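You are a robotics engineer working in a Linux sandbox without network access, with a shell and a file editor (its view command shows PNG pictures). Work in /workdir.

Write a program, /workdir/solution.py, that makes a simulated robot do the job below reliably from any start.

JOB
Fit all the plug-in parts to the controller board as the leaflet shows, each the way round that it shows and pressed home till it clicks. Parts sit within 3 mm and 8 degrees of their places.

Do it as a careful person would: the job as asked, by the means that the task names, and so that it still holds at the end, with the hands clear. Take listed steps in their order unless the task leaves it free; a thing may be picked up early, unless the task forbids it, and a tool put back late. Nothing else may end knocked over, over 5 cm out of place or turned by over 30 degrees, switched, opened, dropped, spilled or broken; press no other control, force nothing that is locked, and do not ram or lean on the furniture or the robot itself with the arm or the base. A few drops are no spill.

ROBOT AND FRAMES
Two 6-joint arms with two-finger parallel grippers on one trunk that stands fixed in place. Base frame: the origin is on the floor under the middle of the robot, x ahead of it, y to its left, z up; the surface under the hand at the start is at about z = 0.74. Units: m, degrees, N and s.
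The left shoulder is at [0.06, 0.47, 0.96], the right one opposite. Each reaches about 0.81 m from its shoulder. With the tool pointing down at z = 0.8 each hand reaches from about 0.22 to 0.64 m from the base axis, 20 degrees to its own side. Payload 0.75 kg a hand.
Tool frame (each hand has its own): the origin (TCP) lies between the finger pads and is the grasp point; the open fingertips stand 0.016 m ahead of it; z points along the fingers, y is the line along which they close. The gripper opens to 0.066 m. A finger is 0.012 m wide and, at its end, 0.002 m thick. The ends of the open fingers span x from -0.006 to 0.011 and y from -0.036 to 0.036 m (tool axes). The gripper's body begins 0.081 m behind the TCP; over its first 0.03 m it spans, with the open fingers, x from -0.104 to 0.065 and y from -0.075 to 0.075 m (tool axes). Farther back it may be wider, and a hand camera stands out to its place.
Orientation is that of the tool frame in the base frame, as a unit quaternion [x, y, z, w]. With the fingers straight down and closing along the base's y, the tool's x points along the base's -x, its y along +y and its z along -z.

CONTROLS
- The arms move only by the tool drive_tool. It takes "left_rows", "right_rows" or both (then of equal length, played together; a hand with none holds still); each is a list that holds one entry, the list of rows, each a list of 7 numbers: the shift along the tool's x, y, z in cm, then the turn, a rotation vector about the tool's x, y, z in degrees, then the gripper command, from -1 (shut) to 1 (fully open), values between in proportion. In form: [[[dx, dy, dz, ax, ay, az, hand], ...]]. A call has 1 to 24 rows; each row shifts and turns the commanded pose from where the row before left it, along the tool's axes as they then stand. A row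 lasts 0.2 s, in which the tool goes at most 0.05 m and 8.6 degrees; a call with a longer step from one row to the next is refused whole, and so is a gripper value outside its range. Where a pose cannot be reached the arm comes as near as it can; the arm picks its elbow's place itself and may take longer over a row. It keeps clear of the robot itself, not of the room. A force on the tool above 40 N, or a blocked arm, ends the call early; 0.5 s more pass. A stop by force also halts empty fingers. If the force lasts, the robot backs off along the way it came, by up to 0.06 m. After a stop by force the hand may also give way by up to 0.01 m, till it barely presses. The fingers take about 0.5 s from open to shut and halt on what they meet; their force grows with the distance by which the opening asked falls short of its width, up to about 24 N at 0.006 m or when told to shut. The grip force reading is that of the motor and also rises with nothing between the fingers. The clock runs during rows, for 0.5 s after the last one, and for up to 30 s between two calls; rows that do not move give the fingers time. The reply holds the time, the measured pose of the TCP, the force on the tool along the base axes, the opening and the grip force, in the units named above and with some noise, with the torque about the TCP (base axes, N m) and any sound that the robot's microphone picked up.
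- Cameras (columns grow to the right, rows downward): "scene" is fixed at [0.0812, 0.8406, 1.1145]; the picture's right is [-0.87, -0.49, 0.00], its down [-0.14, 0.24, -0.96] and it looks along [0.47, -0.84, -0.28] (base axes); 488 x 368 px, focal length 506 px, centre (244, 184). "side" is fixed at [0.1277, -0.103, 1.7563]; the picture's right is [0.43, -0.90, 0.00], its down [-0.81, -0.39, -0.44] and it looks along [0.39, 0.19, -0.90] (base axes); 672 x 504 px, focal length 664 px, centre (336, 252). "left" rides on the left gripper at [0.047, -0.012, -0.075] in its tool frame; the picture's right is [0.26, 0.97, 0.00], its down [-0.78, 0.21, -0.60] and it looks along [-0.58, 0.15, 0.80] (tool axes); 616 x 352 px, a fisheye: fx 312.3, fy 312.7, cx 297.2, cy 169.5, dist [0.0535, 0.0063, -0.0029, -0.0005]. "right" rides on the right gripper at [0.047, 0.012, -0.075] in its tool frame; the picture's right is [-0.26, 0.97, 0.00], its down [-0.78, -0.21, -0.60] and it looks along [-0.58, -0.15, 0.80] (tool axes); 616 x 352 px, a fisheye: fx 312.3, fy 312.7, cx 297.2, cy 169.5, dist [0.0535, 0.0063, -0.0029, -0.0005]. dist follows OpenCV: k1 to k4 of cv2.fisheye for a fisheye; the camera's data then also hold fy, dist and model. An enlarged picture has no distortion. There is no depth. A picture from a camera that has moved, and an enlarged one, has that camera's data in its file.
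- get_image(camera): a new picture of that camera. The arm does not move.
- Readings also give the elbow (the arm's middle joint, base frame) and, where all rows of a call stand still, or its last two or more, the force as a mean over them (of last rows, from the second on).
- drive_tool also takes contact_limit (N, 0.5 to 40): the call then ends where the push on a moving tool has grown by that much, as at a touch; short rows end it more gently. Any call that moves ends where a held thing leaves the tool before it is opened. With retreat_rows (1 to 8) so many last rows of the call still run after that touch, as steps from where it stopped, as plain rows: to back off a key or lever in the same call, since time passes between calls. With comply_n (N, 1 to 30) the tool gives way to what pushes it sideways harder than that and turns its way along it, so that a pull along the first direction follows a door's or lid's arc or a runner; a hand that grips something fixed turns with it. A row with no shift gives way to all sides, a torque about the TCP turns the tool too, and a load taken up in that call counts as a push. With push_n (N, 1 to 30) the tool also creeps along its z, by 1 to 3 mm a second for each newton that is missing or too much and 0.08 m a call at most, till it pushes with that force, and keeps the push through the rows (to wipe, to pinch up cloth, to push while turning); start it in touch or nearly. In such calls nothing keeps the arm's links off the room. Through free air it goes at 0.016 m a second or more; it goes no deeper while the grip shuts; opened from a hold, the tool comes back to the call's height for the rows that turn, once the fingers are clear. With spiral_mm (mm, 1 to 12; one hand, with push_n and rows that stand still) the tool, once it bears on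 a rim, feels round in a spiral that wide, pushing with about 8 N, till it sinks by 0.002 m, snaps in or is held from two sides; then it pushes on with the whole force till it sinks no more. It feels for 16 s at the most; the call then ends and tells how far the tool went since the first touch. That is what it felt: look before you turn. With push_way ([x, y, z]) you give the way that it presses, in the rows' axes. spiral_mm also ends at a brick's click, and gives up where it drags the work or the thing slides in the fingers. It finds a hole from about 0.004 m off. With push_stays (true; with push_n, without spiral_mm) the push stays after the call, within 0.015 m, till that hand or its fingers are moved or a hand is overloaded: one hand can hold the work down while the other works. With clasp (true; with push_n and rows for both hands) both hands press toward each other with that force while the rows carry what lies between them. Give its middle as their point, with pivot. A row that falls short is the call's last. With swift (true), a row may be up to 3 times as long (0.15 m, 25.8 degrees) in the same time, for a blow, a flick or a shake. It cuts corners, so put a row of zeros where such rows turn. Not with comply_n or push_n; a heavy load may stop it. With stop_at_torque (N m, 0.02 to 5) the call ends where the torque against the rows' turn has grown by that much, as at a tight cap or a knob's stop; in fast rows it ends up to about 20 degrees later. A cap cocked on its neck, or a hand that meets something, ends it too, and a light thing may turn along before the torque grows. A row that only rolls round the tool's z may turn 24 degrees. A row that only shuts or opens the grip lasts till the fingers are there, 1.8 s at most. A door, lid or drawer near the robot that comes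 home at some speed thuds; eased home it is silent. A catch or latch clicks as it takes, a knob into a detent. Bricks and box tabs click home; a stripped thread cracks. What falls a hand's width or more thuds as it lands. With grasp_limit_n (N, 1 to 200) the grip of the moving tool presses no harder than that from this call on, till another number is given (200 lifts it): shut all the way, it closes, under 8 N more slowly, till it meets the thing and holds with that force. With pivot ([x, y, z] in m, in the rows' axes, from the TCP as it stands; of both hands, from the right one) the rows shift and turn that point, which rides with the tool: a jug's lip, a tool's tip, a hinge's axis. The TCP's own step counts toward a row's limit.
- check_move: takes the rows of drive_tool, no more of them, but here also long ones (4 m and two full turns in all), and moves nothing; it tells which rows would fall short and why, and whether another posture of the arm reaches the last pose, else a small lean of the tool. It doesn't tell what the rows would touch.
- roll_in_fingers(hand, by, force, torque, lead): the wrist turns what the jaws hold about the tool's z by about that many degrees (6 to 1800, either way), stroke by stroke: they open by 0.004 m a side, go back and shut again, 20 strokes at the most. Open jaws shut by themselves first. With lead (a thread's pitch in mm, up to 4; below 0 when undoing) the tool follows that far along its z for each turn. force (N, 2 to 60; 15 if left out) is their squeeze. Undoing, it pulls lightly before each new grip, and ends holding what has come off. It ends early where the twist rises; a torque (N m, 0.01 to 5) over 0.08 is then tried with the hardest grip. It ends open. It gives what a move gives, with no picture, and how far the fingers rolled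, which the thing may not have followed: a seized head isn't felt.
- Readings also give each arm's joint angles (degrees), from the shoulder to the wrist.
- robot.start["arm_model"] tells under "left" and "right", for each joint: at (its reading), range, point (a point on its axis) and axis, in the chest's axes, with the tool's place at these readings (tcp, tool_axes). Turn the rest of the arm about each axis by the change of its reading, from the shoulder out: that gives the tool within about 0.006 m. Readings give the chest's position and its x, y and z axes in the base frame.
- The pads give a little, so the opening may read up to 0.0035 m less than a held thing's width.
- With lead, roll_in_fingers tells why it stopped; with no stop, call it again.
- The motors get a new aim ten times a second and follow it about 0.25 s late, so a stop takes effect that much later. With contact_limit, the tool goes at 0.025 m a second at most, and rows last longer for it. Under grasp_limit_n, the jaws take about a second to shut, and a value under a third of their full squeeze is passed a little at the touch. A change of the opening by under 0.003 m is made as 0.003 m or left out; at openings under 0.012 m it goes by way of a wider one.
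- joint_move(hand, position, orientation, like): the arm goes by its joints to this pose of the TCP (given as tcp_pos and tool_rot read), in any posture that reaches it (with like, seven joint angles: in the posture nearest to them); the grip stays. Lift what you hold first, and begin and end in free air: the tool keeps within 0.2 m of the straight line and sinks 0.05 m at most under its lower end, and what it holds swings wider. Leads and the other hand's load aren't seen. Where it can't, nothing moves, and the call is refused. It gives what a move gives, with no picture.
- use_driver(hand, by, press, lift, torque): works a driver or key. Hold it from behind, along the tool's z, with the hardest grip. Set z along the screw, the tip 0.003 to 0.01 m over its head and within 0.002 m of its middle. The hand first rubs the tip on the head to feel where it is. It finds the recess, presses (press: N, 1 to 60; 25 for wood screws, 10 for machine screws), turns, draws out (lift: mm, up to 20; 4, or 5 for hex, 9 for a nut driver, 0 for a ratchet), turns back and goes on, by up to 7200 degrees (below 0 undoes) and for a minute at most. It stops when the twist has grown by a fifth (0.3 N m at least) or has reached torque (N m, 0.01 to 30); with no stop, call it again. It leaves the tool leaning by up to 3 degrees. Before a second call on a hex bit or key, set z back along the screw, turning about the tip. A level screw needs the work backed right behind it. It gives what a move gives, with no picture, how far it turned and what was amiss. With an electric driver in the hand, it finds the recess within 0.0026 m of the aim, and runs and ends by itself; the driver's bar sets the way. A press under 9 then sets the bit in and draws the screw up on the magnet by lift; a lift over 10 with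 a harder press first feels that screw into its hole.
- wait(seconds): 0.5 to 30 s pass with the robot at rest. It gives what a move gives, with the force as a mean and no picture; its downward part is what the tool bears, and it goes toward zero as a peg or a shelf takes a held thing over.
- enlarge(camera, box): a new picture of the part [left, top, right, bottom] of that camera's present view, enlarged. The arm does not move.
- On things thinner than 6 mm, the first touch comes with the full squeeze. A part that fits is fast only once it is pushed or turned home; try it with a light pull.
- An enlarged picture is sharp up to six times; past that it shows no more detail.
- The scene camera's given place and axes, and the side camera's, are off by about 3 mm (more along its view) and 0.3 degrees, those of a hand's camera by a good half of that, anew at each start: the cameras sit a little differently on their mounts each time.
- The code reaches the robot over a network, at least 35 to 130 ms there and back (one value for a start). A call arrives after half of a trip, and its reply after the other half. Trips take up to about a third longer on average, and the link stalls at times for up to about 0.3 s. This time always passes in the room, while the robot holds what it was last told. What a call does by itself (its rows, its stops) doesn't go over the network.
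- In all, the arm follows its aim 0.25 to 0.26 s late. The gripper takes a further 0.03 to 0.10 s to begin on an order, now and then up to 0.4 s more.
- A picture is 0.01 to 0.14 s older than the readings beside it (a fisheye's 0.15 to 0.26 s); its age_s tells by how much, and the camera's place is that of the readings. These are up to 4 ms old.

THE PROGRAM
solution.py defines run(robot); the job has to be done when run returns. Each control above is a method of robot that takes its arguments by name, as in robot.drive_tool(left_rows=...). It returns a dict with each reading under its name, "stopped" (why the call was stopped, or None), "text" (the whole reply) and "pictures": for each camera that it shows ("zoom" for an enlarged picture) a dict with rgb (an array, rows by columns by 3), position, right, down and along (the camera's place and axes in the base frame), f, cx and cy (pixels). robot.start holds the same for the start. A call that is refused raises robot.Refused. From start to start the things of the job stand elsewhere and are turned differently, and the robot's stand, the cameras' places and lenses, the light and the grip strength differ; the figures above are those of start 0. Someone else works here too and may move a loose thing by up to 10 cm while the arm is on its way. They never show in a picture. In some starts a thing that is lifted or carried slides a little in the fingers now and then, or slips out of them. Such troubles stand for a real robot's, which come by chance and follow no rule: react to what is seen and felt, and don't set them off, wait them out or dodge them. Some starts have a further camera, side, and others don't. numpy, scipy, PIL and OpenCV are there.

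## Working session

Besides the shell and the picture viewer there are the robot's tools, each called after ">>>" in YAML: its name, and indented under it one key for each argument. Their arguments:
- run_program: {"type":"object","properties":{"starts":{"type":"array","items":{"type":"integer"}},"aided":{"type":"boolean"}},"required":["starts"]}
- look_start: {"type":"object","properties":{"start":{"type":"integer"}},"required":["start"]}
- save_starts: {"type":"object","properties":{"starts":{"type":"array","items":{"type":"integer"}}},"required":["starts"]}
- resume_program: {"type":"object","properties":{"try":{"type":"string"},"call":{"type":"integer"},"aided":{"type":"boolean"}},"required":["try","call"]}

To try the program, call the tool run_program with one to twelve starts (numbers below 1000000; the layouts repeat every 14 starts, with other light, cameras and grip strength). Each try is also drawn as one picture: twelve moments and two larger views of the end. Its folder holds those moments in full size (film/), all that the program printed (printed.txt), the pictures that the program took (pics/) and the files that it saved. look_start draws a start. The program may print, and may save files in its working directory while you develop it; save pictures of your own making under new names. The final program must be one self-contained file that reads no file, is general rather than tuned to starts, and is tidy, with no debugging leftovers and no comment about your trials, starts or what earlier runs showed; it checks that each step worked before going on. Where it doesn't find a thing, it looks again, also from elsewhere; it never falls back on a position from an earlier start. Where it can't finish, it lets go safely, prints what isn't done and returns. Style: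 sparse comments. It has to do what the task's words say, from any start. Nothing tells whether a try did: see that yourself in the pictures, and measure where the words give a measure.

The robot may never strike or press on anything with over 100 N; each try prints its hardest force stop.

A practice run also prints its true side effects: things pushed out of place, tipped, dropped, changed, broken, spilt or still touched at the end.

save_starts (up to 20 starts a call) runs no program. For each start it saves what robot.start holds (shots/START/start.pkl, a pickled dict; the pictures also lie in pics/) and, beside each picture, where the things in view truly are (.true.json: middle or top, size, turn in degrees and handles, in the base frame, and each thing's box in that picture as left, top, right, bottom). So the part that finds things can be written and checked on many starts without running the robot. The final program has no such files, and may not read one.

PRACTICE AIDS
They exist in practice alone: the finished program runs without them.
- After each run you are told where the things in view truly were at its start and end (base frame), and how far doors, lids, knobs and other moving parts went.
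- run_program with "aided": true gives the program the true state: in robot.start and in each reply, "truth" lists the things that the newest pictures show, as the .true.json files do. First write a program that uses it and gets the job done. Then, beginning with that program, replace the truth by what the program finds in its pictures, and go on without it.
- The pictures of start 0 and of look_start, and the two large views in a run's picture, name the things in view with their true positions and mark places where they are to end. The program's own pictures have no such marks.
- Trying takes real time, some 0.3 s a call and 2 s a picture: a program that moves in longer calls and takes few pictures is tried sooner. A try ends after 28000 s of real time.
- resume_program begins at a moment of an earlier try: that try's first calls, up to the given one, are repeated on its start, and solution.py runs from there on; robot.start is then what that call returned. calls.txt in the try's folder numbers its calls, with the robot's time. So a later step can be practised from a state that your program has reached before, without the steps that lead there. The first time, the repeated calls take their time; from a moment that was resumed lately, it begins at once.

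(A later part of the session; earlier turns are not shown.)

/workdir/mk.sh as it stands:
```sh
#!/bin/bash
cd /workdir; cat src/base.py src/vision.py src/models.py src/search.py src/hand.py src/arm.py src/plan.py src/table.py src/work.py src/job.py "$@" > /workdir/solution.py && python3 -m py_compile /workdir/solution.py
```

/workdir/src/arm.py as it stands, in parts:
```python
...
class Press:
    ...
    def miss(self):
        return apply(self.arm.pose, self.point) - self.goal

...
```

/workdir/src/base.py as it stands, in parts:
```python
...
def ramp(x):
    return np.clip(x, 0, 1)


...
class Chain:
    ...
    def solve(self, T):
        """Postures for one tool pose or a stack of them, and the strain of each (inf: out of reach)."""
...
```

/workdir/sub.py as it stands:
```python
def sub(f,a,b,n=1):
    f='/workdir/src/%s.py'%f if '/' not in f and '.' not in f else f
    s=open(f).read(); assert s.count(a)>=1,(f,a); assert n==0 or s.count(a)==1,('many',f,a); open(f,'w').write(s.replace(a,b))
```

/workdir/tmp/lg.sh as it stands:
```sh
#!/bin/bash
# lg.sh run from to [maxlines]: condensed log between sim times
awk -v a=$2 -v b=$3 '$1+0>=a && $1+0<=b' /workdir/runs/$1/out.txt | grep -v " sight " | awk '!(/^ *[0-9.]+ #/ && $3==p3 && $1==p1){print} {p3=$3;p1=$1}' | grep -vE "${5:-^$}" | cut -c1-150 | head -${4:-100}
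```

```bash
cd /workdir && cat src/work.py; cat exp/devlog.py
```

```text
# ---------------------------------------------------------------- getting about and looking

class Missing(Setback):
    """A part is nowhere to be seen."""


def lookalikes(kind, places):
    """Other parts, not yet fitted, of much the same colour."""
    kinds = {p.kind for p in places if not p.filled} - {kind}
    return [k for k in sorted(kinds) if SHAPES[k].paint[0] == SHAPES[kind].paint[0] or {k, kind} <= set(GREY_PARTS) or
            family(k) == family(kind)]


def least_distance(a, b):
    return np.sqrt(np.maximum(dot(a, a)[..., None] + dot(b, b) - 2 * a @ b.T, 0).min((-1, -2)))


def laid_flat(T):
    return frame(rz(np.arctan2(T[1, 0], T[0, 0])), [*apply(T, BOARD.middle)[:2], MAT_TOP + 0.001])


class Workplace:
    def __init__(self, robot):
        self.arms = [Arm(robot, 'left'), Arm(robot, 'right')]
        self.places = leaflet_places()
        self.cal = self.chart = self.origin = None
        self.heights = Heights(0.81)
        self.mistaken, self.hints, self.bumps = [], [], []
        self.came_last, self.board_lost = self.arms[0], False

    def other(self, arm):
        return self.arms[arm is self.arms[0]]

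    def free_arm(self, point):
        return min(self.arms, key=lambda arm: np.linalg.norm(point - arm.chain.shoulder) + len(arm.load))

    def seat(self, place):
        return self.cal.board @ place.seat

    def fixtures(self, but=None):
        """The board and the parts on it."""
        return [(BOARD, self.cal.board)] + [(SHAPES[p.kind], self.seat(p)) for p in self.places if p.filled and p is not but]

    def hands(self):
        return [(hand_shape(arm.width + 0.0005, arm.side), arm.pose) for arm in self.arms]

    def with_board(self, heights):
        for shape, T in self.fixtures():
            heights.add_shape(shape, T)
        for pts in self.bumps:
            heights.add_block(pts, pts[:, 2].min() + 0.001)
        return heights

    def room_at(self, arm, postures):
        """For each posture, how far the hand and the forearm stay from the things and from the other arm."""
        other = self.other(arm)
        (elbows, wrists, tools), (elbow, wrist, tool) = arm.chain.links(np.array(postures)), other.chain.links(other.q)
        pts = apply(tools, np.concatenate([hand_points(arm.widest, arm.side), arm.load]))
        near, forearms = apply(inv(tool), pts), np.linspace(elbows, wrists, 8, axis=1)
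        limb, hand = np.linspace(elbow, wrist, 8), apply(tool, hand_points(other.width, other.side))
        return np.min([self.heights.room(pts, 8), room_at_fingers(near, other.width) - 0.01, room_at_body(near, other.side) - 0.01,
                       least_distance(pts, limb) - 0.06, least_distance(forearms, hand) - 0.06, least_distance(forearms, limb) - 0.11], 0)

    def travel(self, arm, goal):
        """Through free air to a posture, by the first of several ways that has room."""
        if arm.adrift:
            arm.jump(arm.q)
        lift, self.came_last = np.eye(6)[1] * RAD, arm
        ways = [[], [arm.q - 6 * lift], [goal - 6 * lift]] + [[arm.q - k * lift, goal - k * lift] for k in (5, 10, 18)]
        ways.append([arm.q - 10 * lift, arm.home, goal - 10 * lift])
        ways.append([arm.home, np.r_[arm.home[:3], goal[3:]], goal - np.eye(6)[0] * (goal[0] - arm.home[0]) / 3])
        tried = []
        for via in ways:
            path = [q for a, b in pairwise([arm.q, *via, goal]) for q in arm.sweep(a, b)]
            room = self.room_at(arm, [q for a, b in pairwise([arm.q] + path) for q in (a, (a + b) / 2)] + [goal])
            steps = np.arange(len(room))
            needed = np.minimum(np.minimum(room[0] + 0.003 * steps, room[-1] + 0.003 * steps[::-1]) - 0.002, 0.025)
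            tried.append((np.min(room - needed), path))
            if tried[-1][0] >= 0:
                break
        note('TIGHT', arm.name, max(t[0] for t in tried) * 1e3, 'least', self.room_at(arm, max(tried, key=lambda t: t[0])[1]).min() * 1e3) if max(t[0] for t in tried) < -0.012 else None
        arm.follow(max(tried, key=lambda t: t[0])[1], 2)
        off, turned = gap(arm.pose, arm.chain.fk(goal))
        if off > 0.009 or turned > 2.5 * RAD:
            note('RESYNC', arm.name, off * 1e3, turned / RAD, f1(goal / RAD))
            arm.jump(goal)

    def park(self, arm):
        if np.abs(arm.q - arm.home).max() > 8 * RAD:
            self.travel(arm, arm.home)

    def go_alone(self, arm, T):
        self.park(self.other(arm))
        self.travel(arm, arm.chain.ik(T))

    def take_viewpoint(self, arm, point, distance, ray_cost):
        """Bring the camera to about that distance from the point, on a line of sight that costs little."""
        way = point - arm.chain.shoulder
        angles = range(-80, 81, 20), range(-20, 61, 10), range(-160, 161, 40), (20, 29, 38)
        aside, tilt, roll, off, far = combinations(*(np.array(a) * RAD for a in angles), distance * np.array([1, 1.2, 1.5, 2]))
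        axes, rays = pointing(np.arctan2(way[1], way[0]) + aside, tilt, roll), np.stack([-np.sin(off), 0 * off, np.cos(off)], 1)
        q, cost = arm.chain.solve(frame(axes, point) @ frame(None, -arm.eye * [1, 0, 1] - far[:, None] * rays))
        cost += 4 * np.log(far / distance) + (off / RAD - 29) ** 2 / 500 + 0.15 * np.abs(q - arm.q).max(1) + (tilt / RAD / 90) ** 2
        cost += ray_cost(dot(axes, rays[:, None]))
        arm.set_jaws(0.066)
        order = np.argsort(cost)[:min(np.isfinite(cost).sum(), 1500)]
        for k in range(0, len(order), 60):
            roomy = order[k:k + 60][self.room_at(arm, q[order[k:k + 60]]) > 0.015]
            if len(roomy):
                note('view', arm.name, 'far', far[roomy[0]], 'cost', cost[roomy[0]], 'ray', f1(axes[roomy[0]] @ rays[roomy[0]])) if distance == 0.15 else None
                return self.travel(arm, q[roomy[0]])
        raise Setback('no view of that spot')

    def look_at(self, point, distance, radius, slope=25, turn=0):
        """A picture of the point from about that distance, slope and side."""
        arm = self.free_arm(point)
        way = point - arm.chain.shoulder
        wanted = pointing(np.arctan2(way[1], way[0]) + turn * RAD, slope * RAD)[:, 2]
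        self.park(self.other(arm))
        self.take_viewpoint(arm, point, distance, lambda rays: (np.arccos(np.clip(rays @ wanted, -1, 1)) / (20 * RAD)) ** 2)
        return self.look_past_fingers(arm, point, radius)

    @staticmethod
    def look_past_fingers(arm, point, radius):
        view = arm.look(point, radius)
        view.seen, view.sky = finger_mask(view, arm.pose, arm.width), 1
        return view

    def look_aslant(self, point, turn):
        return [self.look_at(point, 0.16, 0.05, 35, turn + side) for side in (-50, 50)]

    def find_board(self):
        for x, y in ((0.52, 0), (0.5, 0.2), (0.5, -0.2), (0.38, 0), (0.62, 0)):
            point = np.array([x, y, MAT_TOP])
            view = self.look_at(point, 0.36, 0.2)
            T, quality, _, _ = max((fit_pose([view], BOARD, T, loose(0.015, 5), (3, 2, 2, 1, 1, 0), count=500)
                                    for T in board_guesses(view, point)), key=lambda fit: fit[1])
            trace('board', view, [(BOARD, T)], quality)
            if quality > 0.3:
                return laid_flat(T)
        raise Setback('the board was not found')

    def check_board(self, shift=0 * X):
        """Look whether the board has been moved, and follow it if so."""
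        for guess in (lambda: shifted(self.cal.board, shift), self.find_board):
            T = guess()
            view = self.look_at(apply(T, BOARD.middle), 0.22, 0.12)
            parts = [(shape, T @ inv(self.cal.board) @ U) for shape, U in self.fixtures()[1:]]
            T, quality, _, _ = fit_pose([view], BOARD, T, LEVEL, (3, 3, 2, 2, 1, 1, 0), parts, 600)
            trace('check', view, [(BOARD, T)], quality, rel(self.cal.board, T))
            if quality > 0.4:
                break
        off, turned = gap(laid_flat(T), self.cal.board)
        if off > 0.001 or turned > 0.5 * RAD:
            self.cal.move_board(laid_flat(T))
            self.chart.board = self.cal.board
            self.take_stock()
        self.board_lost = False

    def register(self, view, others=()):
        """Tie the picture to the board that it shows, which also improves the arm's calibration. False if it shows too little."""
        fresh = sum(s[0] is view.arm for s in self.cal.sightings) < 4
        T, quality, length, covariance = fit_pose([view], BOARD, self.cal.board, 3 * self.cal.spread(view),
                                                  (4, 4, 3, 3, 2, 2, 1, 1, 0) if fresh else (3, 2, 1, 1, 0), others, 600)
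        note('sight', view.arm.name, quality, int(length), rel(self.cal.board, T))
        off, turned = gap(T, self.cal.board)
        if quality < 0.26 or (off > 0.0025 or turned > RAD if self.chart else quality < 0.33):
            return False
        self.cal.add(view, T, covariance)
        view.pose = self.cal.board @ inv(T) @ view.pose
        return True

    def tie(self, views, others):
        """Register these pictures, of which some must show the board where it was."""
        if not sum(self.register(view, others) for view in views):
            self.board_lost = True
            raise Setback('the board is not seen where it was')

    def calibrate(self, arm):
        middle = apply(self.cal.board, BOARD.middle)
        way = (middle - arm.chain.shoulder) * [1, 1, 0]
        good = 0
        for aside, tilt, roll, back in ((0, 10, 0, 11), (35, 35, -60, 9), (0, 15, -70, 9), (0, 25, -140, 9), (0, 40, 0, 10), (-35, 35, 60, 9),
                                        (0, 15, 70, 9), (0, 25, 140, 9), (-50, 20, 0, 12), (50, 20, 0, 12), (0, 25, 30, 14), (0, 25, -30, 14)):
            tools = frame(pointing(np.arctan2(way[1], way[0]) + aside * RAD, tilt * RAD, roll * RAD),
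                          middle - np.outer(np.arange(8) * 0.015, unit(way))) @ frame(None, [0.03, 0, -back / 100])
            self.go_alone(arm, tools[np.argmin(arm.chain.solve(tools)[1] + 0.3 * np.arange(8))])
            view = self.look_past_fingers(arm, apply(arm.pose @ arm.mount, [0, -0.015, 0.2]), 0.1)
            arm.balance *= view.cast ** 0.5
            good += self.register(view)
            if good == 8:
                return
        raise Setback('the %s camera does not see the board well' % arm.name)

    def scan(self, point, anew=True, slope=10, turn=0):
        view = self.look_at(point, 0.27, 0.15, slope, turn)
        trace('survey', view, point=point, board=self.cal.board)
        self.chart.add(view, point, 0.2, anew)

    def survey(self, turn=0):
        """Chart all of the table that the arms can reach."""
        self.chart.merit[:], self.mistaken = 0, []
        for k, y in enumerate(np.linspace(0.42, -0.38, 6)):
            for x in (0.32, 0.49, 0.66)[::1 if k % 2 else -1]:
                self.scan(np.array([x, y, MAT_TOP]), False, 25 if turn else 10, turn)

    def take_stock(self):
        self.chart.sort_out()
        self.heights = self.with_board(self.chart.heights())

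    def get_bearings(self):
        for arm in self.arms:
            arm.jump(arm.home)
        self.cal = Calibration(self.arms, self.find_board())
        for arm in self.arms[::-1]:
            self.calibrate(arm)
        self.chart, self.origin = Chart(self.cal.board), self.cal.board[:3, 3]
        self.survey()
        self.chart.lay_out()
        self.take_stock()

    def farthest(self, shifts):
        """How far the farthest sockets would lie from the nearer shoulder, with the board shifted."""
        seats = np.array([self.seat(place)[:3, 3] for place in self.places]) + shifts[:, None]
        far = np.min([np.linalg.norm((seats - arm.chain.shoulder)[..., :2], axis=2) for arm in self.arms], 0)
        return 0.01 * np.log(np.exp(far / 0.01).sum(1))

    def in_the_way(self, shifts):
        """Points on the board's rim as it makes each shift, and which of them come up against a thing."""
        corners = BOARD.size * [(1, 1, 0), (1, -1, 0), (-1, -1, 0), (-1, 1, 0), (1, 1, 0)] / 2
        rim = apply(self.cal.board, np.concatenate([np.linspace(a, b, 50) for a, b in pairwise(corners)]))
        pts, heights = rim + shifts[:, None, None] * np.linspace(0, 1, 5)[:, None, None], self.chart.heights()
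        near = np.sum([heights.at(pts, margin) > MAT_TOP + 0.004 for margin in (3, 6, 9, 12)], 0)
        return pts, near > near[:, :1] + 1

    def handles(self):
        """The sockets as things to pinch: the middle, the board's axis to close along, the width and the length of each."""
        for lo, hi in zip(BOARD.lo, BOARD.hi):
            if np.isclose(lo[2], PCB / 1000) and 0.03 < hi[2] < 0.033:
                middle, size = np.r_[(lo + hi)[:2] / 2, hi[2] - 0.006], hi - lo
                parts = [SHAPES[p.kind] for p in self.places if p.filled and np.linalg.norm(p.seat[:3, 3] - middle) < 0.012]
                yield from ((middle, k, size[k], size[1 - k]) for k in (0, 1) if all(size[k] > part.size[k] + 0.001 for part in parts))

    def handle_for(self, shift):
        """The arm, tool pose and jaws' width to draw the board by: a socket near the line of the pull, pinched along it."""
        way, options = unit(shift) @ self.cal.board[:3, :3], []
        handles = [(60 * abs(cross(middle, way)[2]) - 6 * middle @ way - 5 * abs(way[k]) + 30 * width, middle, k, width, length)
                   for middle, k, width, length in self.handles()]
        for extra, middle, k, width, length in sorted(handles, key=lambda h: h[0])[:8]:
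            pinch = Pinch(frame(rz(k * np.pi / 2)), 1000 * width, spots_on(1000 * length), (0, 6), extra)
            tools = self.cal.board @ shifted(pinch.tools, middle)
            for arm in self.arms:
                cost = pose_costs(arm, tools, opened(width), self.heights) + arm.chain.solve(shifted(tools, shift))[1]
                cost += pinch.weakness(pinch.tools) + 60 * ramp(arm.leverage(tools[0, :3, 3], shift) - 0.27)
                options.append((cost.min(), arm, tools[cost.argmin()], width))
        cost, arm, tool, width = min(options, key=lambda o: o[0])
        note('pull', arm.name, cost, f1(shift * 1e3), 'w', width * 1e3, 'tilt', np.arccos(-tool[2, 2]) / RAD, 'at', f1(apply(inv(self.cal.board) @ tool, TIP) * 1e3), 'lever', arm.leverage(tool[:3, 3], shift))
        if cost == np.inf:
            raise Setback('no way to take hold of the board')
        return arm, tool, width

    def pull_board(self, shift):
        arm, tool, width = self.handle_for(shift)
        arm.set_jaws(opened(width))
        self.go_alone(arm, shifted(tool, 0.04 * Z))
        arm.line(shifted(tool, 0.014 * Z), 0.008)
        arm.line(shifted(tool, 0.0007 * Z), 0.004)
        if arm.settle(tool, 0.001) > 0.003:
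            raise arm.failure('the fingers did not get to the board')
        try:
            arm.work_jaws(0)
            if abs(arm.width - width) > 0.003:
                raise arm.failure('the fingers did not close on the board')
            made = arm.haul(shift)
        finally:
            arm.work_jaws(opened(width))
        if made @ shift < 0.5 * shift @ shift:
            arm.chain.shunned.append(arm.q)
        arm.line(shifted(arm.pose, 0.04 * Z), 0.008)
        self.check_board(made)

    def search_board(self, kind, turn=0):
        """Note where on the board such a part may have come to lie."""
        found = []
        for x in (-0.055, 0.055):
            view = self.look_at(apply(self.cal.board, [x, 0, 0.025]), 0.22, 0.11, 10, turn)
            self.register(view, self.fixtures()[1:])
            found += strays(view, kind, self.fixtures())
            trace('strays', view, [], kind, *['%.2f %s' % (s, f1(apply(inv(self.cal.board), p) * 1e3)) for s, p in found], fixtures=[(NAME.get(id(s)), T) for s, T in self.fixtures()])
        for _, point in sorted(found, key=lambda f: -f[0])[:4]:
            if all(np.linalg.norm(point - hint) > 0.015 for hint in self.hints):
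                self.hints.append(point)

    def identify(self, views, kind, point, others):
        """A sighting, if the pictures show a part of that kind near the point rather than anything else."""
        floor = self.chart.ground_at(point) if point[2] < MAT_TOP + 0.02 else self.heights.at(point, 8)
        seen = locate(views, kind, point, floor, others)
        rivals = lookalikes(kind, self.places) if seen.evidence > 0 and seen.score < 0.85 else []
        rival = max((locate(views, k, point, floor, others).evidence for k in rivals), default=0)
        trace('part', views, [(SHAPES[kind], seen.pose)], kind, seen.edges, seen.score, int(seen.evidence), int(rival), point=point, floor=floor)
        if rival > seen.evidence:
            self.mistaken.append((kind, point))
        elif seen.score > 0.5 and seen.evidence > (50 if seen.score > 0.85 else 70 if self.doubts(kind, point) else 100):
            return seen
        return None

    def inspect(self, kind, point, turn, hinted):
        """Look closely at what lies at the point, from three sides."""
        top = self.look_at(point, 0.14, 0.06, 10, turn)
        self.chart.add(top, point, 0.09, True)
        self.take_stock()
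        near = [p for _, p in self.chart.spots(kind) if np.linalg.norm(p - point) < (0.012 if hinted else 0.03)]
        if near:
            point = top.ground(top.project(np.r_[near[0][:2], MAT_TOP]), near[0][2])
        elif not hinted:
            trace('gone', top, [], kind)
            return None
        return self.identify(self.look_aslant(point, turn) + [top], kind, point, self.fixtures() + [(self.chart.slab, self.chart.mat)])

    def doubts(self, kind, point):
        return sum(k == kind and np.linalg.norm(point - p) < 0.018 for k, p in self.mistaken)

    def find(self, kind):
        """A sighting of a loose part of that kind; where it is not, look around, and then everywhere anew."""
        for turn in (0, 70, -70, None):
            for _ in range(10):
                spots = [(signs * 0.5 ** n, p) for signs, p in self.chart.spots(kind) if (n := self.doubts(kind, p)) < 2]
                hinted = bool(self.hints)
                if not hinted and not spots:
                    break
                point = self.hints.pop(0) if hinted else max(spots, key=lambda s: s[0])[1]
                note('spot', kind, f1(point * 1e3), hinted, *['%.2f' % s for s, _ in spots[:6]])
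                seen = self.inspect(kind, point, (turn or 0) + 30 * self.doubts(kind, point), hinted)
                if seen:
                    self.hints = []
                    return seen
                self.mistaken.append((kind, point))
                self.scan(point)
                self.take_stock()
            if turn is not None:
                self.survey(turn + 35)
                self.take_stock()
                self.search_board(kind, turn)
        raise Missing('it was not found')


import pickle, time, traceback, os
np.set_printoptions(precision=2, suppress=True, linewidth=200)
LOG, OUT, NOW = [], open('out.txt', 'w', buffering=1), [0.0]
NAME = {id(BOARD): 'board', **{id(s): k for k, s in SHAPES.items()}}
f1 = lambda a: ' '.join('%.1f' % x for x in a)
def out(*a): OUT.write('%6.1f ' % NOW[0] + ' '.join('%.2f' % x if isinstance(x, (float, np.floating)) else str(x) for x in a) + '\n')
def rel(S, T): D = inv(S) @ T; return f1(np.concatenate([D[:3, 3] * 1e3, rotvec(D) / RAD]))
def dump(d):
    with open('log.pk', 'ab') as f: pickle.dump(d, f)
def trace(tag, view, items=(), *notes, **more):
    NOW.append(0); out('#%d' % (len(NOW) - 2), tag, view.arm.name, *notes)
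    rgb = np.clip(view.raw + 0.5, 0, 255).astype(np.uint8)
    dump(dict(kind='pic', balanced=1, tag=tag, jpg=cv2.imencode('.jpg', rgb, [1, 95])[1], f=view.f, c=view.centre, pose=view.pose.copy(), tool=view.arm.pose,
              width=view.arm.width, arm=view.arm.name, items=[(NAME.get(id(s)), T) for s, T in items], t=NOW[0], notes=notes, **more))
_read = Arm.read
def _r(s, reply):
    _read(s, reply); NOW[0] = reply['time']
    if reply.get('stopped') or reply.get('heard'): out('!!', s.name, reply.get('heard'), (reply.get('stopped') or '')[:150])
    extra = ' | '.join(l for l in reply['text'].split('\n') if l and 'joints allow' not in l and not l.startswith(('time', 'left_', 'right_', 'chest', 'heard', 'truth')))
    if extra and not reply.get('stopped') and extra[:25] not in TEXTS[-1:]: TEXTS.append(extra[:25]); out('TEXT', s.name, extra[:300])
TEXTS = []
Arm.read = _r
_vinit = View.__init__
def _v(s, rgb, *a): _vinit(s, rgb, *a); s.raw = rgb
View.__init__ = _v
note = out
def _radial(s, v):
    o = unit((s.goal - s.arm.chain.shoulder) * (X + Y)); return np.array([o, np.cross(Z, o), Z]) @ np.array(v) * 1e3
Press.radial = _radial
_trace = trace
def trace(tag, views, *a, **k):
    for v in views if isinstance(views, list) else [views]: _trace(tag, v, *a, **k)
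import resource, ctypes
ctypes.CDLL('libc.so.6').mallopt(-3, 1 << 20); ctypes.CDLL('libc.so.6').mallopt(-1, 1 << 21)
MB = lambda: resource.getrusage(resource.RUSAGE_SELF).ru_maxrss // 1024
_run = run
def run(robot):
    try: _run(robot)
    except Exception: out(traceback.format_exc()); print(traceback.format_exc()[-600:])
    out('END cpu', time.process_time(), 'MB', MB())
Job.PATIENCE = 6
WALL, T0, LIMIT = {}, time.time(), 150 * 60
class Overtime(BaseException): pass
_call = Arm.call
def _c(s, control, **k):
    if time.time() - T0 > LIMIT: raise Overtime()
    t, t0 = time.time(), NOW[0]
    r = _call(s, control, **k)
    w = WALL.setdefault(control, [0, 0.0]); w[0] += 1; w[1] += time.time() - t
    return r
Arm.call = _c
_survey = Workplace.survey
def _s(s, *a):
    p = getattr(s, 'place', None)
    if p is not None:
        p.surveys = getattr(p, 'surveys', 0) + 1
        if p.surveys > 1: raise Missing('dev: not found')
    out('SURVEY'); _survey(s, *a)
Workplace.survey = _s
_fill = Job.fill
def _f(s, place):
    t, w = NOW[0], time.time()
    place.rounds = getattr(place, 'rounds', 0) + 1
    if place.rounds > 1 and not place.filled: return
    _fill(s, place)
    out('RESULT', s.places.index(place), place.kind, 'done' if place.done else 'FAILED ' + place.trouble, 'clicked', place.clicked, 'fail', place.failures, 'regrip', place.regrips, 'pokes', place.pokes, 'sim', int(NOW[0] - t), 'wall', int(time.time() - w))
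Job.fill = _f
_run2 = run
def run(robot):
    try: _run2(robot)
    except Overtime: out('OVERTIME')
    out('WALL', int(time.time() - T0), {k: (n, int(t)) for k, (n, t) in WALL.items()})
```

```bash
cd /workdir && cat tmp/l2.sh tmp/sm.sh; ls runs | tail -20; grep -n "=====\|RESULT\|SETBACK" runs/037_start347/out.txt | cut -c1-150
```

```text
#!/bin/bash
# l2.sh run from to [max] [exclude]
/workdir/tmp/lg.sh $1 $2 $3 100000 "  down|view|slip|stops so far: [0-9]+$|${5:-^$}" | sed -E 's/ to [-0-9. ]+bias/ b/; s/ rot [-0-9. ]+sh/ sh/; s/ up [-0-9. ]+q/ q/; s/ w [0-9.]+$//; s/-0\.0/0/g; s/ 0\.0/ 0/g; s/^ *([0-9]+)\.[0-9]/\1/' | awk '{$1=$1};1' | cut -c1-135 | head -${4:-80}
#!/bin/bash
# sm.sh NNN: summary per start
for r in /workdir/runs/$1_*; do echo "== ${r##*/} $(grep -E '^ *[0-9.]+ (WALL|END)' $r/out.txt | cut -c8-48 | tr '\n' ' ')"
awk '/SETBACK/{sub(/.*SETBACK /,""); s=s "," substr($0,1,22)} /RESULT/{k=$3; d=($0~/ done /)?"":"FAIL "; match($0,/regrip [0-9]+/); rg=substr($0,RSTART+7,RLENGTH-7); match($0,/pokes [0-9]+/); pk=substr($0,RSTART+6,RLENGTH-6); match($0,/sim [0-9]+/); sm=substr($0,RSTART+4,RLENGTH-4); c=($0~/clicked True/)?"":"nc "; if (d!=""||s!="") printf("\n  %s@%d %s%s%ss r%s p%s%s\n",k,$1,d,c,sm,rg,pk,s); else printf("%s:%s%s%s%s ",k,c,sm,rg>0?"r"rg:"",pk>0?"p"pk:""); s=""} /FELL|thud|Traceback|OVERTIME|UNSEEN/{s=s "," $2 $3 $4} END{print s}' $r/out.txt | grep -v '^$' | cut -c1-${2:-230}; done
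033_start313
033_start316
033_start318
033_start320
033_start321
033_start326
033_start333
036_start336
036_start340
036_start341
036_start345
036_start347
036_start348
037_start336
037_start340
037_start345
037_start347
037_start348
038_start347
039_start336
227: 590.7 ===== processor cpu 27.62 MB 275
295: 745.2 RESULT 8 processor done clicked True fail 1 regrip 0 pokes 0 sim 154 wall 262
296: 745.2 ===== blue fuse cpu 37.58 MB 276
458:1118.8 RESULT 11 blue fuse done clicked True fail 2 regrip 1 pokes 0 sim 373 wall 676
459:1118.8 ===== relay cpu 70.20 MB 276
514:1306.7 RESULT 12 relay done clicked True fail 0 regrip 1 pokes 0 sim 187 wall 244
```

```bash
cd /workdir && tmp/l2.sh 037_start347 745 1120 130 "sight|spot|survey|hover|strays"
```

```text
745 RESULT 8 processor done clicked True fail 1 regrip 0 pokes 0 sim 154 wall 262
745 ===== blue fuse cpu 37.58 MB 276
756 #52 part right blue fuse 0.73 1.13 234 0
756 pick left 12.3 right inf
756 pick left 13.8 right inf
756 pick left 12.3 right 13.3
756 pick left 13.8 right 14.8
756 grasp left 19.00 tilt 37.96 in part 52.00 q 69.6 65.7 47.9 -38.9 46.0 -110.3
783 settled 0.73 0.1 -0.6 0.3 0.2 0.1 -0.3
785 grip 19.00 17.80
788 #56 held left 0.65 1.04 50 0.6 -3.9 0.6 -2.5 -1.2 1.2
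788 direct left inf
788 stop 14.45 across 16.15
800 #57 held left 0.62 1.01 50 -0.3 1.7 -1.6 9.7 1.0 -1.7
804 down -0.6 -1.4 -0.6 0.1 0 -0.2
829 #58 part left blue fuse 0.57 0.97 181 0
829 pick left 11.2 right inf
829 pick left 12.7 right inf
829 pick left 11.2 right 14.3
829 pick left 12.7 right 15.8
829 grasp left 19.00 tilt 30.55 in part 60.00 q 49.2 50.3 76.8 39.0 49.6 83.8
849 settled 0.86 -0.6 0.1 -0.6 0.2 -0.1 0
851 grip 19.00 17.80
854 #62 held left 0.68 1.03 49 0.2 -1.1 0 -5.2 0.3 0.9
854 direct left 10.15
854 stop 13.98 across 16.06
861 insert left tilt 54.95 q 27.9 69.7 38.1 58.8 56.0 -88.4
869 #63 held left 0.72 1.12 94 -0.6 1.0 0 4.0 -0.1 -1.3
880 step 7 b -0.9 0 miss 0 0.7 5.8 F 3.0 2.0 6.6 sh 67.8
888 step 7 b -1.2 0 miss -1.3 -0.1 6.3 F -2.2 0.1 5.6 sh 67.5
889 step 7 b -0.5 0 miss -1.2 0.1 6.1 F -5.1 -0.4 8.2 sh 67.9
891 step 7 b 0.1 0 miss -1.0 0.2 5.8 F -8.9 -2.3 9.5 sh 68.2
892 step 7 b 0.6 -0.1 miss -1.0 0.3 5.2 F -8.3 -0.5 8.7 sh 68.4
893 step 7 b 1.1 -0.2 miss -0.6 0.2 5.1 F -11.2 -1.0 10.7 sh 68.6
903 step 7 b -0.3 0 miss 0.2 0.9 6.4 F -2.2 1.8 6.1 sh 67.6
910 step 7 b -0.2 0 miss -1.6 -0.6 6.6 F -0.6 0.1 5.0 sh 67.7
913 #65 held left 0.74 1.13 91 0.5 -0.6 -0.1 -2.3 -0.6 0.2
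913 after False -1.1 -0.2 6.3 -2.2 -0.7 0.4
918 #67 held left 0.72 1.12 95 0 0 0.1 0 0.1 0.1
924 step 7 b -0.2 0 miss -0.4 -0.5 5.9 F 0.4 0.3 6.8 sh 67.8
925 step 7 b 0 0.2 miss -0.3 -0.4 5.9 F -2.5 -0.6 7.3 sh 68.1
926 step 7 b 0.2 0.4 miss -0.4 -0.4 5.9 F -4.9 -1.9 7.1 sh 68.2
927 step 7 b 0.6 0.8 miss -0.4 -0.4 5.9 F -4.9 -1.8 7.9 sh 68.3
928 step 7 b 1.0 1.1 miss -0.4 -0.4 5.9 F -5.3 -1.4 7.7 sh 68.5
938 step 7 b 0.8 0 miss -0.2 0.4 5.1 F 6.6 2.7 7.9 sh 68.1
940 step 7 b 0.9 -0.2 miss -0.1 0.5 4.9 F -7.2 -0.6 7.5 sh 68.6
941 step 7 b 0.9 -0.5 miss 0.7 -0.3 4.9 F -0.8 1.9 8.4 sh 68.7
951 step 7 b 0.1 0 miss -0.8 0.9 6.0 F 2.6 3.2 7.0 sh 67.8
955 step 7 b 0.3 0 miss -0.3 0.6 5.6 F -0.2 0.4 5.4 sh 68.3
959 #69 held left 0.72 1.11 85 -0.2 -0.6 0.1 -1.9 0.3 0.7
959 after False 0 -0.1 5.2 -1.8 -0.1 1.7
980 #71 examine left 0.64 1.01 0.3 0.9 6.0 1.1 -14.3 2.4
980 pick left 7.5 right 9.3
980 pick left 9.0 right 10.8
980 pick left 7.5 right 9.3
980 pick left 9.0 right 10.8
980 grasp left 5.00 tilt 58.29 in part 44.00 q 54.2 67.0 45.0 -65.9 53.7 94.1
1002 settled 0.89 0 -0.8 -0.5 -0.1 0 -0.2
1005 grip 5.00 3.80
1008 #75 held left 0.55 0.79 4 -0.1 -0.4 -0.2 -0.1 0.6 -0.9
1008 direct left 3.28
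1010 insert left tilt 44.59 q 51.0 68.1 35.7 -43.8 55.8 73.2
1019 #76 held left 0.51 0.89 40 0 0.6 0.2 0.7 0.1 1.6
1032 step 7 b -0.8 0 miss -0.1 0.3 7.4 F 2.2 -0.5 4.8 sh 64.9
1033 step 11 b -0.9 -0.1 miss 0 0.5 7.1 F 2.7 -1.0 10.7 sh 65.5
1034 step 15 b -0.9 -0.3 miss 0.2 0.9 6.4 F -3.4 1.3 12.1 sh 66.1
1038 #78 held left 0.53 0.92 37 -0.6 -0.8 -1.5 -3.6 2.2 -0.1
1038 after False -0.2 -0.5 4.8 -3.5 1.5 -0.1
1062 #80 examine left 0.61 1.01 -0.3 0.1 5.2 -0.4 15.5 -0.6
1062 pick left 7.2 right 12.2
1062 pick left 8.7 right 13.7
1062 pick left 7.2 right 12.2
1062 pick left 8.7 right 13.7
1062 grasp left 5.00 tilt 44.54 in part 60.00 q 50.1 67.6 35.5 -42.7 54.4 71.0
1083 settled 0.66 -0.3 -0.1 -0.6 0.1 -0.1 -0.2
1085 grip 5.00 3.80
1088 #84 held left 0.72 1.01 14 -0.4 0.4 0 0 1.6 -0.7
1088 direct left 2.53
1090 insert left tilt 57.99 q 53.4 66.3 46.9 -67.3 50.5 95.0
1092 TIGHT right -12.22 least 13.57
1100 #85 held left 0.57 0.95 50 -0.1 -0.2 0.2 -0.7 -0.3 0.1
1103 step 7 b -0.5 0 miss -0.2 0 5.9 F -5.4 1.5 7.8 sh 65.0
1104 step 11 b -0.6 -0.1 miss 0 0.2 5.2 F -1.7 -0.5 11.3 sh 65.8
1105 step 15 b -0.6 -0.2 miss 0.1 0.3 3.3 F -3.0 1.3 13.7 sh 66.4
1106 !! left snap
1106 step 19 b -0.7 -0.3 miss 0.4 0.6 0.1 F -3.6 0.9 16.6 sh 67.3
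1108 after True -0.3 0.2 0.1 -1.0 0.6 0.1
1118 RESULT 11 blue fuse done clicked True fail 2 regrip 1 pokes 0 sim 373 wall 676
1118 ===== relay cpu 70.20 MB 276
```

```bash
cd /workdir && cat src/plan.py
```

```text
# ---------------------------------------------------------------- room for the hand

class Heights:
    """How high things stand over each mm of the table."""
    ORIGIN, CELLS = np.array([0.08, -0.7]), np.array([920, 1450])
    TRUNK_FRONT, TRUNK_TOP = 0.195, 0.92

    def __init__(self, z):
        self.z = z + np.zeros(self.CELLS, np.float32)
        self.z[:self.cells(self.TRUNK_FRONT * X)[0]] = self.TRUNK_TOP
        self.grown = {0: self.z}

    @classmethod
    def cells(cls, pts):
        c = np.clip((pts[..., :2] - cls.ORIGIN) * 1000 + 0.5, 0, cls.CELLS - 1).astype(np.int32)
        return c[..., 0], c[..., 1]

    def add_block(self, outline, top):
        i, j = self.cells(outline)
        patch = self.z[i.min():i.max() + 1, j.min():j.max() + 1]
        mask = cv2.fillConvexPoly(np.zeros(patch.shape, np.uint8), cv2.convexHull(np.stack([j - j.min(), i - i.min()], 1)), 1)
        np.maximum(patch, mask * np.float32(top), out=patch)

    def add_shape(self, shape, T):
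        for i in np.flatnonzero(np.sort(shape.hi - shape.lo)[:, 0] > 5e-4):
            pts = apply(T, shape.corners(i))
            self.add_block(pts, pts[:, 2].max())

    def at(self, pts, margin=0):
        if margin not in self.grown:
            self.grown[margin] = cv2.dilate(self.z, np.ones((2 * margin + 1,) * 2, np.uint8))
        return self.grown[margin][self.cells(pts)]

    def room(self, pts, margin=0):
        return (pts[..., 2] - self.at(pts, margin)).min(-1)

    def squeeze(self, tools, width, side):
        """A cost for how tight each tool pose is (inf: it touches)."""
        fingers, body = apply(tools, finger_points(width)), apply(tools, body_points_of(side))
        near, wide = self.room(fingers), self.room(body, 4)
        cost = 0.5 * ramp(1 - near / 0.002) + 0.6 * ramp(-self.room(fingers, 2) / 0.002) + 0.2 * ramp(-self.room(fingers, 4) / 0.002)
        cost += 1.2 * ramp(1 - self.room(body, 8) / 0.012)
        return np.where((near > 0.0003) & (wide > 0.002), cost, np.inf)


# ---------------------------------------------------------------- grasps

class Pinch:
    """One way to pinch a block (mm): along the x of a frame, by spots (y) and heights (z). A shaky one gives way under a push."""

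    def __init__(self, base, width, spots, heights, cost, shaky=0.0):
        self.axes, self.width, self.cost, self.shaky, spots = base[:3, :3], width / 1000, cost, shaky, np.array(spots) / 1000
        along, z = combinations(spots, np.linspace(*heights, int(np.ptp(heights)) // 2 + 2) / 1000)
        self.touched = [apply(base, np.stack([0 * z, side * along, z], 1)) for side in (1, -1)]
        aside = (0,) if spots.max() < 0.009 else np.array([0, -1, 1]) * (spots.max() - 0.006)
        flip, lean, depth, aside = combinations((0, np.pi), np.arange(0, 360, 4) * RAD, np.arange(-6, 8, 1.5) / 1000, aside)
        tools = base @ frame(rz(-np.pi / 2), Z * np.mean(heights) / 1000) @ frame(ry(np.pi - lean) @ rz(flip), np.outer(aside, X)) @ \
            frame(None, np.outer(depth, Z) - TIP)
        bite = self.bite(tools)
        self.fullest = bite.max()
        good = bite > 0.12 * self.fullest
        self.tools, self.likeness = tools[good], np.stack([flip, lean // (15 * RAD), aside, depth // 0.004], 1)[good]

    def bite(self, tools):
        """How much of what is to be touched lies well on the pads, for tool poses in the part's axes."""
        shares = []
        for touched in self.touched:
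            pts = apply(inv(tools), touched)
            x0, x1, _, _ = section(pts[..., 2])
            depth = TIP[2] - pts[..., 2]
            edge = np.min([depth, pts[..., 0] - x0, x1 - pts[..., 0]], 0)
            shares.append((ramp(edge / 0.003 + 0.15) * ramp((0.017 - depth) / 0.01)).mean(-1))
        return np.minimum(*shares)

    def weakness(self, tools):
        off_centre = np.abs(apply(tools, TIP - 0.003 * Z) @ self.axes[:, 1])
        return self.cost + 2.5 * ramp(1 - self.bite(tools) / (0.7 * self.fullest)) ** 2 + 1.5 * ramp((off_centre - 0.002) / 0.015)


def spots_on(length):
    return np.linspace(-length / 2, length / 2, int(length) // 2 + 1)


def pinches(sx, sy, heights, top, edge_cost, edge_shake):
    """By two faces, by two opposite upright edges and, unless the block is flat, by top and foot."""
    found = [Pinch(frame(rz(a)), w, spots_on(n) if edge_cost else [0], heights, 1.0 * (n < 6), 4.0 * (n < 6))
             for a, w, n in ((0, sx, sy), (np.pi / 2, sy, sx))]
    half, slant = np.hypot(sx, sy) / 2 - 0.25, np.arctan2(sy, sx)
    for skew in np.array([0, -9, 9, -18, 18]) * RAD:
        if edge_cost and half * abs(np.sin(skew)) < 4.2 and 12 * RAD < slant + skew < 78 * RAD:
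            found += [Pinch(frame(rz(s * (slant + skew))), 2 * half * np.cos(skew), [-s * half * np.sin(skew)], heights,
                            edge_cost + 12 * skew ** 2, edge_shake) for s in (1, -1)]
    if top:
        found.append(Pinch(frame(np.stack([Z, X, Y], 1), Z * top / 2000), top, spots_on(min(sx, 17)), (-0.35 * sy, 0.35 * sy), 2.5))
    return found


BLOCKS = {'driver': (23, 30, (9.5, 11.1), 0, 2.0, 0), 'processor': (51.7, 23, (9.5, 11.1), 0, 2.5, 0),
          'regulator': (23, 25, (9.5, 11.1), 0, 2.0, 0), 'heat sink': (14, 14, (3, 16.7), 16.7, 1.2, 1.0),
          'relay': (22, 16, (8, 28), 29, 1.2, 1.0), 'plug': (22, 12, (8, 20), 21, 1.2, 0.5),
          'fuse': (19, 5, (7.7, 18.5), 19.2, 2.0, 4.0), 'knob': (18, 18, (1, 15), 15.8, 0, 0)}


def family(kind):
    return kind if kind in BLOCKS else kind.split()[-1]


class Grasps:
    """All the tool poses, in a part's axes, that hold it."""

    def __init__(self, kind):
        self.pinches = pinches(*BLOCKS[kind])
        self.tools = np.concatenate([p.tools for p in self.pinches])
        self.cost = np.concatenate([p.weakness(p.tools) for p in self.pinches])
        way = np.concatenate([[k] * len(p.tools) for k, p in enumerate(self.pinches)])
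        self.width, self.shaky = np.array([(p.width, p.shaky) for p in self.pinches])[way].T
        self.group = np.unique(np.c_[way, np.concatenate([p.likeness for p in self.pinches])], axis=0, return_inverse=True)[1].ravel()

    def pinch_of(self, tool):
        return max(self.pinches, key=lambda p: abs(tool[:3, 1] @ p.axes[:, 0]))

    def shakiness(self, tool):
        pinch = self.pinch_of(tool)
        return pinch.shaky + pinch.weakness(tool[None])[0] - pinch.cost

    def cheapest(self, cost, n):
        """The n cheapest grasps that are unlike each other."""
        order = np.argsort(cost)[:np.isfinite(cost).sum()]
        return order[np.sort(np.unique(self.group[order], return_index=True)[1])[:n]]


grasps_of = lru_cache(1)(Grasps)


def endwise(held):
    return abs(held[1, 2]) > 0.7


def squared_up(kind, held, width):
    """The pose in the tool's axes that pads so far apart bring a part to, from near this one."""
    middle, way = SHAPES[kind].centre * Z, held[1, :3]
    axis = unit(way * (X + Y) * (np.abs(way) > 0.17 * (kind != 'knob')) + 1e-9)
    if endwise(held):
        middle, axis = (SHAPES[kind].size[2] - width / 2 - 0.0005) * Z, np.sign(way[2]) * Z
    if axis @ way < np.cos(15 * RAD):
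        return held
    held = held @ twist(np.r_[0, 0, 0, cross(axis, way)], middle)
    return shifted(held, -apply(held, middle)[1] * Y)


def locate_held(views, kind, arm, held, others):
    """A sighting of a part in the fingers, which may have slid or swung between the pads."""
    tool = arm.pose
    part, both = tool @ squared_up(kind, held, arm.width), len(views) > 1
    spread = np.kron(np.eye(2), tool[:3, :3]) * np.r_[np.array([1 + 2 * both, 0.7, 1 + 2 * both]) / 1000, np.array([2, 7, 2]) * RAD]
    seen = Sighting(views, kind, part, spread, others).refined()
    if seen.score < 0.75:
        slid = [twist(np.r_[shift * tool[:3, 2], turn * RAD * tool[:3, 1]], apply(tool, TIP)) @ part
                for shift in (0, 0.004) for turn in (0, -15, 15, -32, 32)]
        seen = seen.unless(best_of([Sighting(views, kind, T, spread, others) for T in slid], 2), 0.15 * abs(seen.evidence))
    if both and seen.score < 0.55:
        seen = seen.unless(locate(views, kind, seen.middle, seen.middle[2], others), 10 + 0.3 * abs(seen.evidence))
    return seen.or_turned(12 + (0.25 if kind == 'heat sink' else 0.04) * abs(seen.evidence)) if both else seen


def opened(width, by=0.009):
    return np.clip(width + by, 0.013, 0.066)


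def pose_costs(arm, tools, widths, heights):
    """For each tool pose, the cost of reaching it from above with the jaws that far open."""
    tilt = np.arccos(np.clip(-tools[:, 2, 2], -1, 1)) / RAD
    cost = np.where(tilt < 66, (tilt / 55) ** 2, np.inf)
    ok = np.isfinite(cost)
    cost[ok] += arm.chain.solve(tools[ok])[1] + 0.2 * arm.chain.solve(shifted(tools[ok], 0.03 * Z))[1]
    widths = np.broadcast_to(widths, cost.shape)
    for width in np.unique(widths):
        some = np.flatnonzero(np.isfinite(cost) & (widths == width))
        for k in range(0, len(some), 400):
            cost[some[k:k + 400]] += heights.squeeze(tools[some[k:k + 400]], width, arm.side)
    return cost


def crowding(giving, giving_width, taking, taking_width):
    """A cost for how near two hands' fingers come, for each pair of a giving and a taking grasp."""
    cost = np.full((len(giving), len(taking)), np.inf)
    tips = finger_points(0)[finger_points(0)[:, 2] > TIP[2] - 0.026]
    spread = np.outer(np.sign(tips[:, 1] + np.linspace(1e-9, -1e-9, len(tips))), Y) / 2
    for i, (tool, width) in enumerate(zip(giving, giving_width)):
        near = taking[:, :3, 2] @ tool[:3, 2]
        ok = near < 0.26
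        between, widths = inv(tool) @ taking[ok], taking_width[ok, None]
        theirs = (tips + widths[..., None] * spread) @ np.swapaxes(between[:, :3, :3], 1, 2) + between[:, None, :3, 3]
        room = np.minimum(room_at_fingers(theirs, width, 0.006),
                          room_at_fingers(apply(inv(between), tips + width * spread), widths, 0.009))
        cost[i, ok] = np.where(room > 0.0015, 2.5 * ramp(1 - room / 0.005) ** 2 + np.maximum(near[ok] + 0.3, 0), np.inf)
    return cost


def meeting(giver, giver_width, taker, taker_width, between, heights):
    """The cost and the giver's tool pose of the best place for a handover; between is the taker's tool in the giver's."""
    for hand, width, other, other_width, T in ((giver, giver_width, taker, opened(taker_width), between),
                                               (taker, taker_width, giver, opened(giver_width), inv(between))):
        steps = T @ frame(None, np.outer([0, 0.015, 0.03, 0.06], -Z))
        if min(room_at_body(apply(steps, hand_points(other_width, other.side)), hand.side).min(),
               room_at_fingers(apply(steps, body_points_of(other.side)), width).min(),
               room_at_fingers(apply(steps[1:], finger_points(other_width)), width).min() + 0.005) < 0.007:
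            return np.inf, None
    x, z, azimuth, tilt, roll = combinations((0.33, 0.41), (0.85, 0.92, 1.0), np.arange(-80, 81, 20) * RAD, np.arange(10, 115, 13) * RAD,
                                             np.arange(0, 360, 20) * RAD)
    tools = frame(pointing(azimuth - giver.side * np.pi / 2, tilt, roll), np.stack([x, 0 * x, z], 1))
    cost = 6 * (z - 0.85) + 4 * (x - 0.33)
    for arm, T in ((taker, between), (giver, np.eye(4))):
        for back in (0, 0.06):
            ok = np.isfinite(cost)
            poses = tools[ok] @ T @ frame(None, -back * Z)
            cost[ok] += arm.chain.solve(poses)[1] * (0.3 if back else 1) + 0.5 * ramp(poses[:, 1, 2] * arm.side + 0.5)
    for i in np.argsort(cost)[:40]:
        if min(heights.room(apply(tools[i] @ T, hand_points(0.04, arm.side)), 8) for arm, T in ((taker, between), (giver, np.eye(4)))) > 0.025:
            return cost[i], tools[i]
    return np.inf, None


class Route:
    """What it costs to bring a part to its place from each grasp: directly, by a stop on the table, or by the other hand."""
    STOP, HANDOVER = 2.5, 3.5

    def __init__(self, arms, place, board, heights):
        self.place, self.heights, self.grasps = place, heights, grasps_of(family(place.kind))
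        self.other = dict(zip(arms, arms[::-1]))
        self.seats = board @ place.seat @ place.turns
        g = self.grasps
        self.direct = {arm: self.costs(arm, self.seats, g.tools, opened(g.width, 0.005), heights).min(0) + g.shaky for arm in arms}

    @staticmethod
    def costs(arm, poses, tools, widths, heights):
        return np.array([pose_costs(arm, T @ tools, widths, heights) for T in poses])

    @cached_property
    def stops(self):
        """Poses to stand the part in between the arms, the cost onward from each, and each grasp's cost by way of them."""
        g, shape = self.grasps, SHAPES[self.place.kind]
        spots = np.stack(combinations(np.arange(0.29, 0.39, 0.01), np.arange(-0.2, 0.2, 0.01), TABLE), 1)
        crowded = sum(self.heights.at(spots, margin) > TABLE + 0.001 for margin in (20, 30, 45))
        spot = spots[np.argmin(crowded + np.linalg.norm(spots - [0.35, 0, TABLE], axis=1))]
        rests = rx(np.array([90, -90] if 'fuse' in self.place.kind else [0]) * RAD)
        poses = np.array([frame(R, spot - R @ shape.middle * (X + Y) - (shape.hull @ R[2]).min() * Z)
                          for rest in rests for R in rz(np.arange(0, 360, 30) * RAD) @ rest])
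        reach = {arm: self.costs(arm, poses, g.tools, opened(g.width), self.heights) for arm in self.other}
        onward = self.STOP + np.min([(reach[arm] + self.direct[arm] + g.cost).min(1) for arm in reach], 0)
        return poses, onward, {arm: (reach[arm] + onward[:, None]).min(0) for arm in reach}

    def single_handed(self, arm):
        return np.minimum(self.direct[arm], self.stops[2][arm])

    def first_grasp(self, arm, cost, thorough):
        """The cost of the whole way and the best grasp for this arm to begin it with, given the cost of taking each."""
        g = self.grasps
        cost = cost + g.cost
        total = cost + (self.single_handed(arm) if thorough else self.direct[arm])
        if thorough:
            last = self.single_handed(self.other[arm]) + g.cost
            some, finals = g.cheapest(cost, 120), g.cheapest(last, 200)
            across = crowding(g.tools[some], g.width[some], g.tools[finals], g.width[finals]) + last[finals]
            total[some] = np.minimum(total[some], cost[some] + np.minimum(self.HANDOVER + across.min(1, initial=np.inf), 15))
        return total.min(), total.argmin()

    def seat_for(self, arm, held, width):
        """The cost and the turn of the best way to seat the part as it is held now."""
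        raised = shifted(self.seats, 0.3 * self.place.depth * Z)
        costs = self.costs(arm, raised, inv(held)[None], opened(width, 0.005), self.heights)[:, 0]
        return costs.min() + self.grasps.pinch_of(inv(held)).cost + self.grasps.shakiness(inv(held)), self.place.turns[costs.argmin()]

    def fits(self, arm, seat, held, width):
        tool = shifted(seat, 0.5 * self.place.depth * Z) @ inv(held)
        return pose_costs(arm, tool[None], opened(width, 0.003), self.heights)[0] < np.inf

    def stop_for(self, arm, held, width):
        """The cost and the part's pose of the best stop on the table."""
        poses, onward, _ = self.stops
        costs = pose_costs(arm, shifted(poses, 0.001 * Z) @ inv(held), opened(width), self.heights) + onward
        return costs.min(), poses[costs.argmin()]

    def handover(self, giver, held, width, whims):
        """The cost, the giver's pose, and the taker's grasp and width of the best handover."""
        g, taker = self.grasps, self.other[giver]
        cost = g.cost + np.minimum(self.single_handed(taker), 12) + whims
        for some in np.array_split(np.arange(len(cost)), 10):
            cost[some] += crowding(inv(held)[None], [width], g.tools[some], g.width[some])[0]
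        for i in g.cheapest(cost, 30):
            effort, pose = meeting(giver, width, taker, g.width[i], held @ g.tools[i], self.heights)
            if effort < 2:
                return self.HANDOVER + cost[i], (pose, g.tools[i], g.width[i])
        return np.inf, None


def pressing_pose(arms, point, across, heights):
    """The arm and tool pose that best bring the shut fingertips down on the point, their edge level and along that way."""
    azimuth, tilt, roll = combinations(np.arange(0, 360, 15) * RAD, np.arange(5, 64, 5) * RAD, np.arange(0, 360, 30) * RAD)
    axes = pointing(azimuth, tilt, roll)
    tips = apply(frame(axes), finger_points(0)[finger_points(0)[:, 2] > TIP[2] - 0.001])
    weights = np.exp((tips[..., 2].min(1, keepdims=True) - tips[..., 2]) / 0.0004)
    touch = dot(np.swapaxes(tips, 1, 2), weights[:, None]) / weights.sum(1)[:, None]
    tools = frame(axes, point - touch)
    options = []
    for arm in arms:
        cost = pose_costs(arm, shifted(tools, 0.0015 * Z), 0.0, heights) + ramp((arm.chain.ik(tools)[:, 1] / RAD - 60) / 10) * 3
        cost += 1.2 * np.abs(axes[:, 2, 0]) - 0.5 * np.abs(axes[..., 0] @ across)
        options.append((cost.min(), arm, tools[cost.argmin()]))
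    cost, arm, tool = min(options, key=lambda o: o[0])
    if not np.isfinite(cost):
        raise Setback('no way to press on it')
    return arm, tool
```

```bash
cd /workdir && python3 - <<'E'
from sub import sub
sub('job', "press.miss[2] < depth + 0.0016 and ahead[0] < 1:", "press.miss[2] < depth + 0.0016 + 0.0004 * k and ahead[0] < 1:")
sub('plan', """            cost[ok] += arm.chain.solve(poses)[1] * (0.3 if back else 1) + 0.5 * ramp(poses[:, 1, 2] * arm.side + 0.5)
""", """            cost[ok] += arm.chain.solve(poses)[1] * (0.3 if back else 1) + 0.5 * ramp(poses[:, 1, 2] * arm.side + 0.5)
            cost[ok] += 0.4 * ramp(-poses[:, 0, 2] - 0.2)
""")
sub('plan', "if effort < 2:", "if effort < 2.3:")
E
python3 lint.py; ./mk.sh exp/devlog.py; rm -rf tmp/src_v8; cp -r src tmp/src_v8; free -m; df -h /workdir | tail -1
```

```text
unused: ['LOG', 'os'] [] []
               total        used        free      shared  buff/cache   available
Mem:            3984         368        3564          13         313        3616
Swap:              0           0           0
/dev/vda        252G  8.4G   73G  11% /
```

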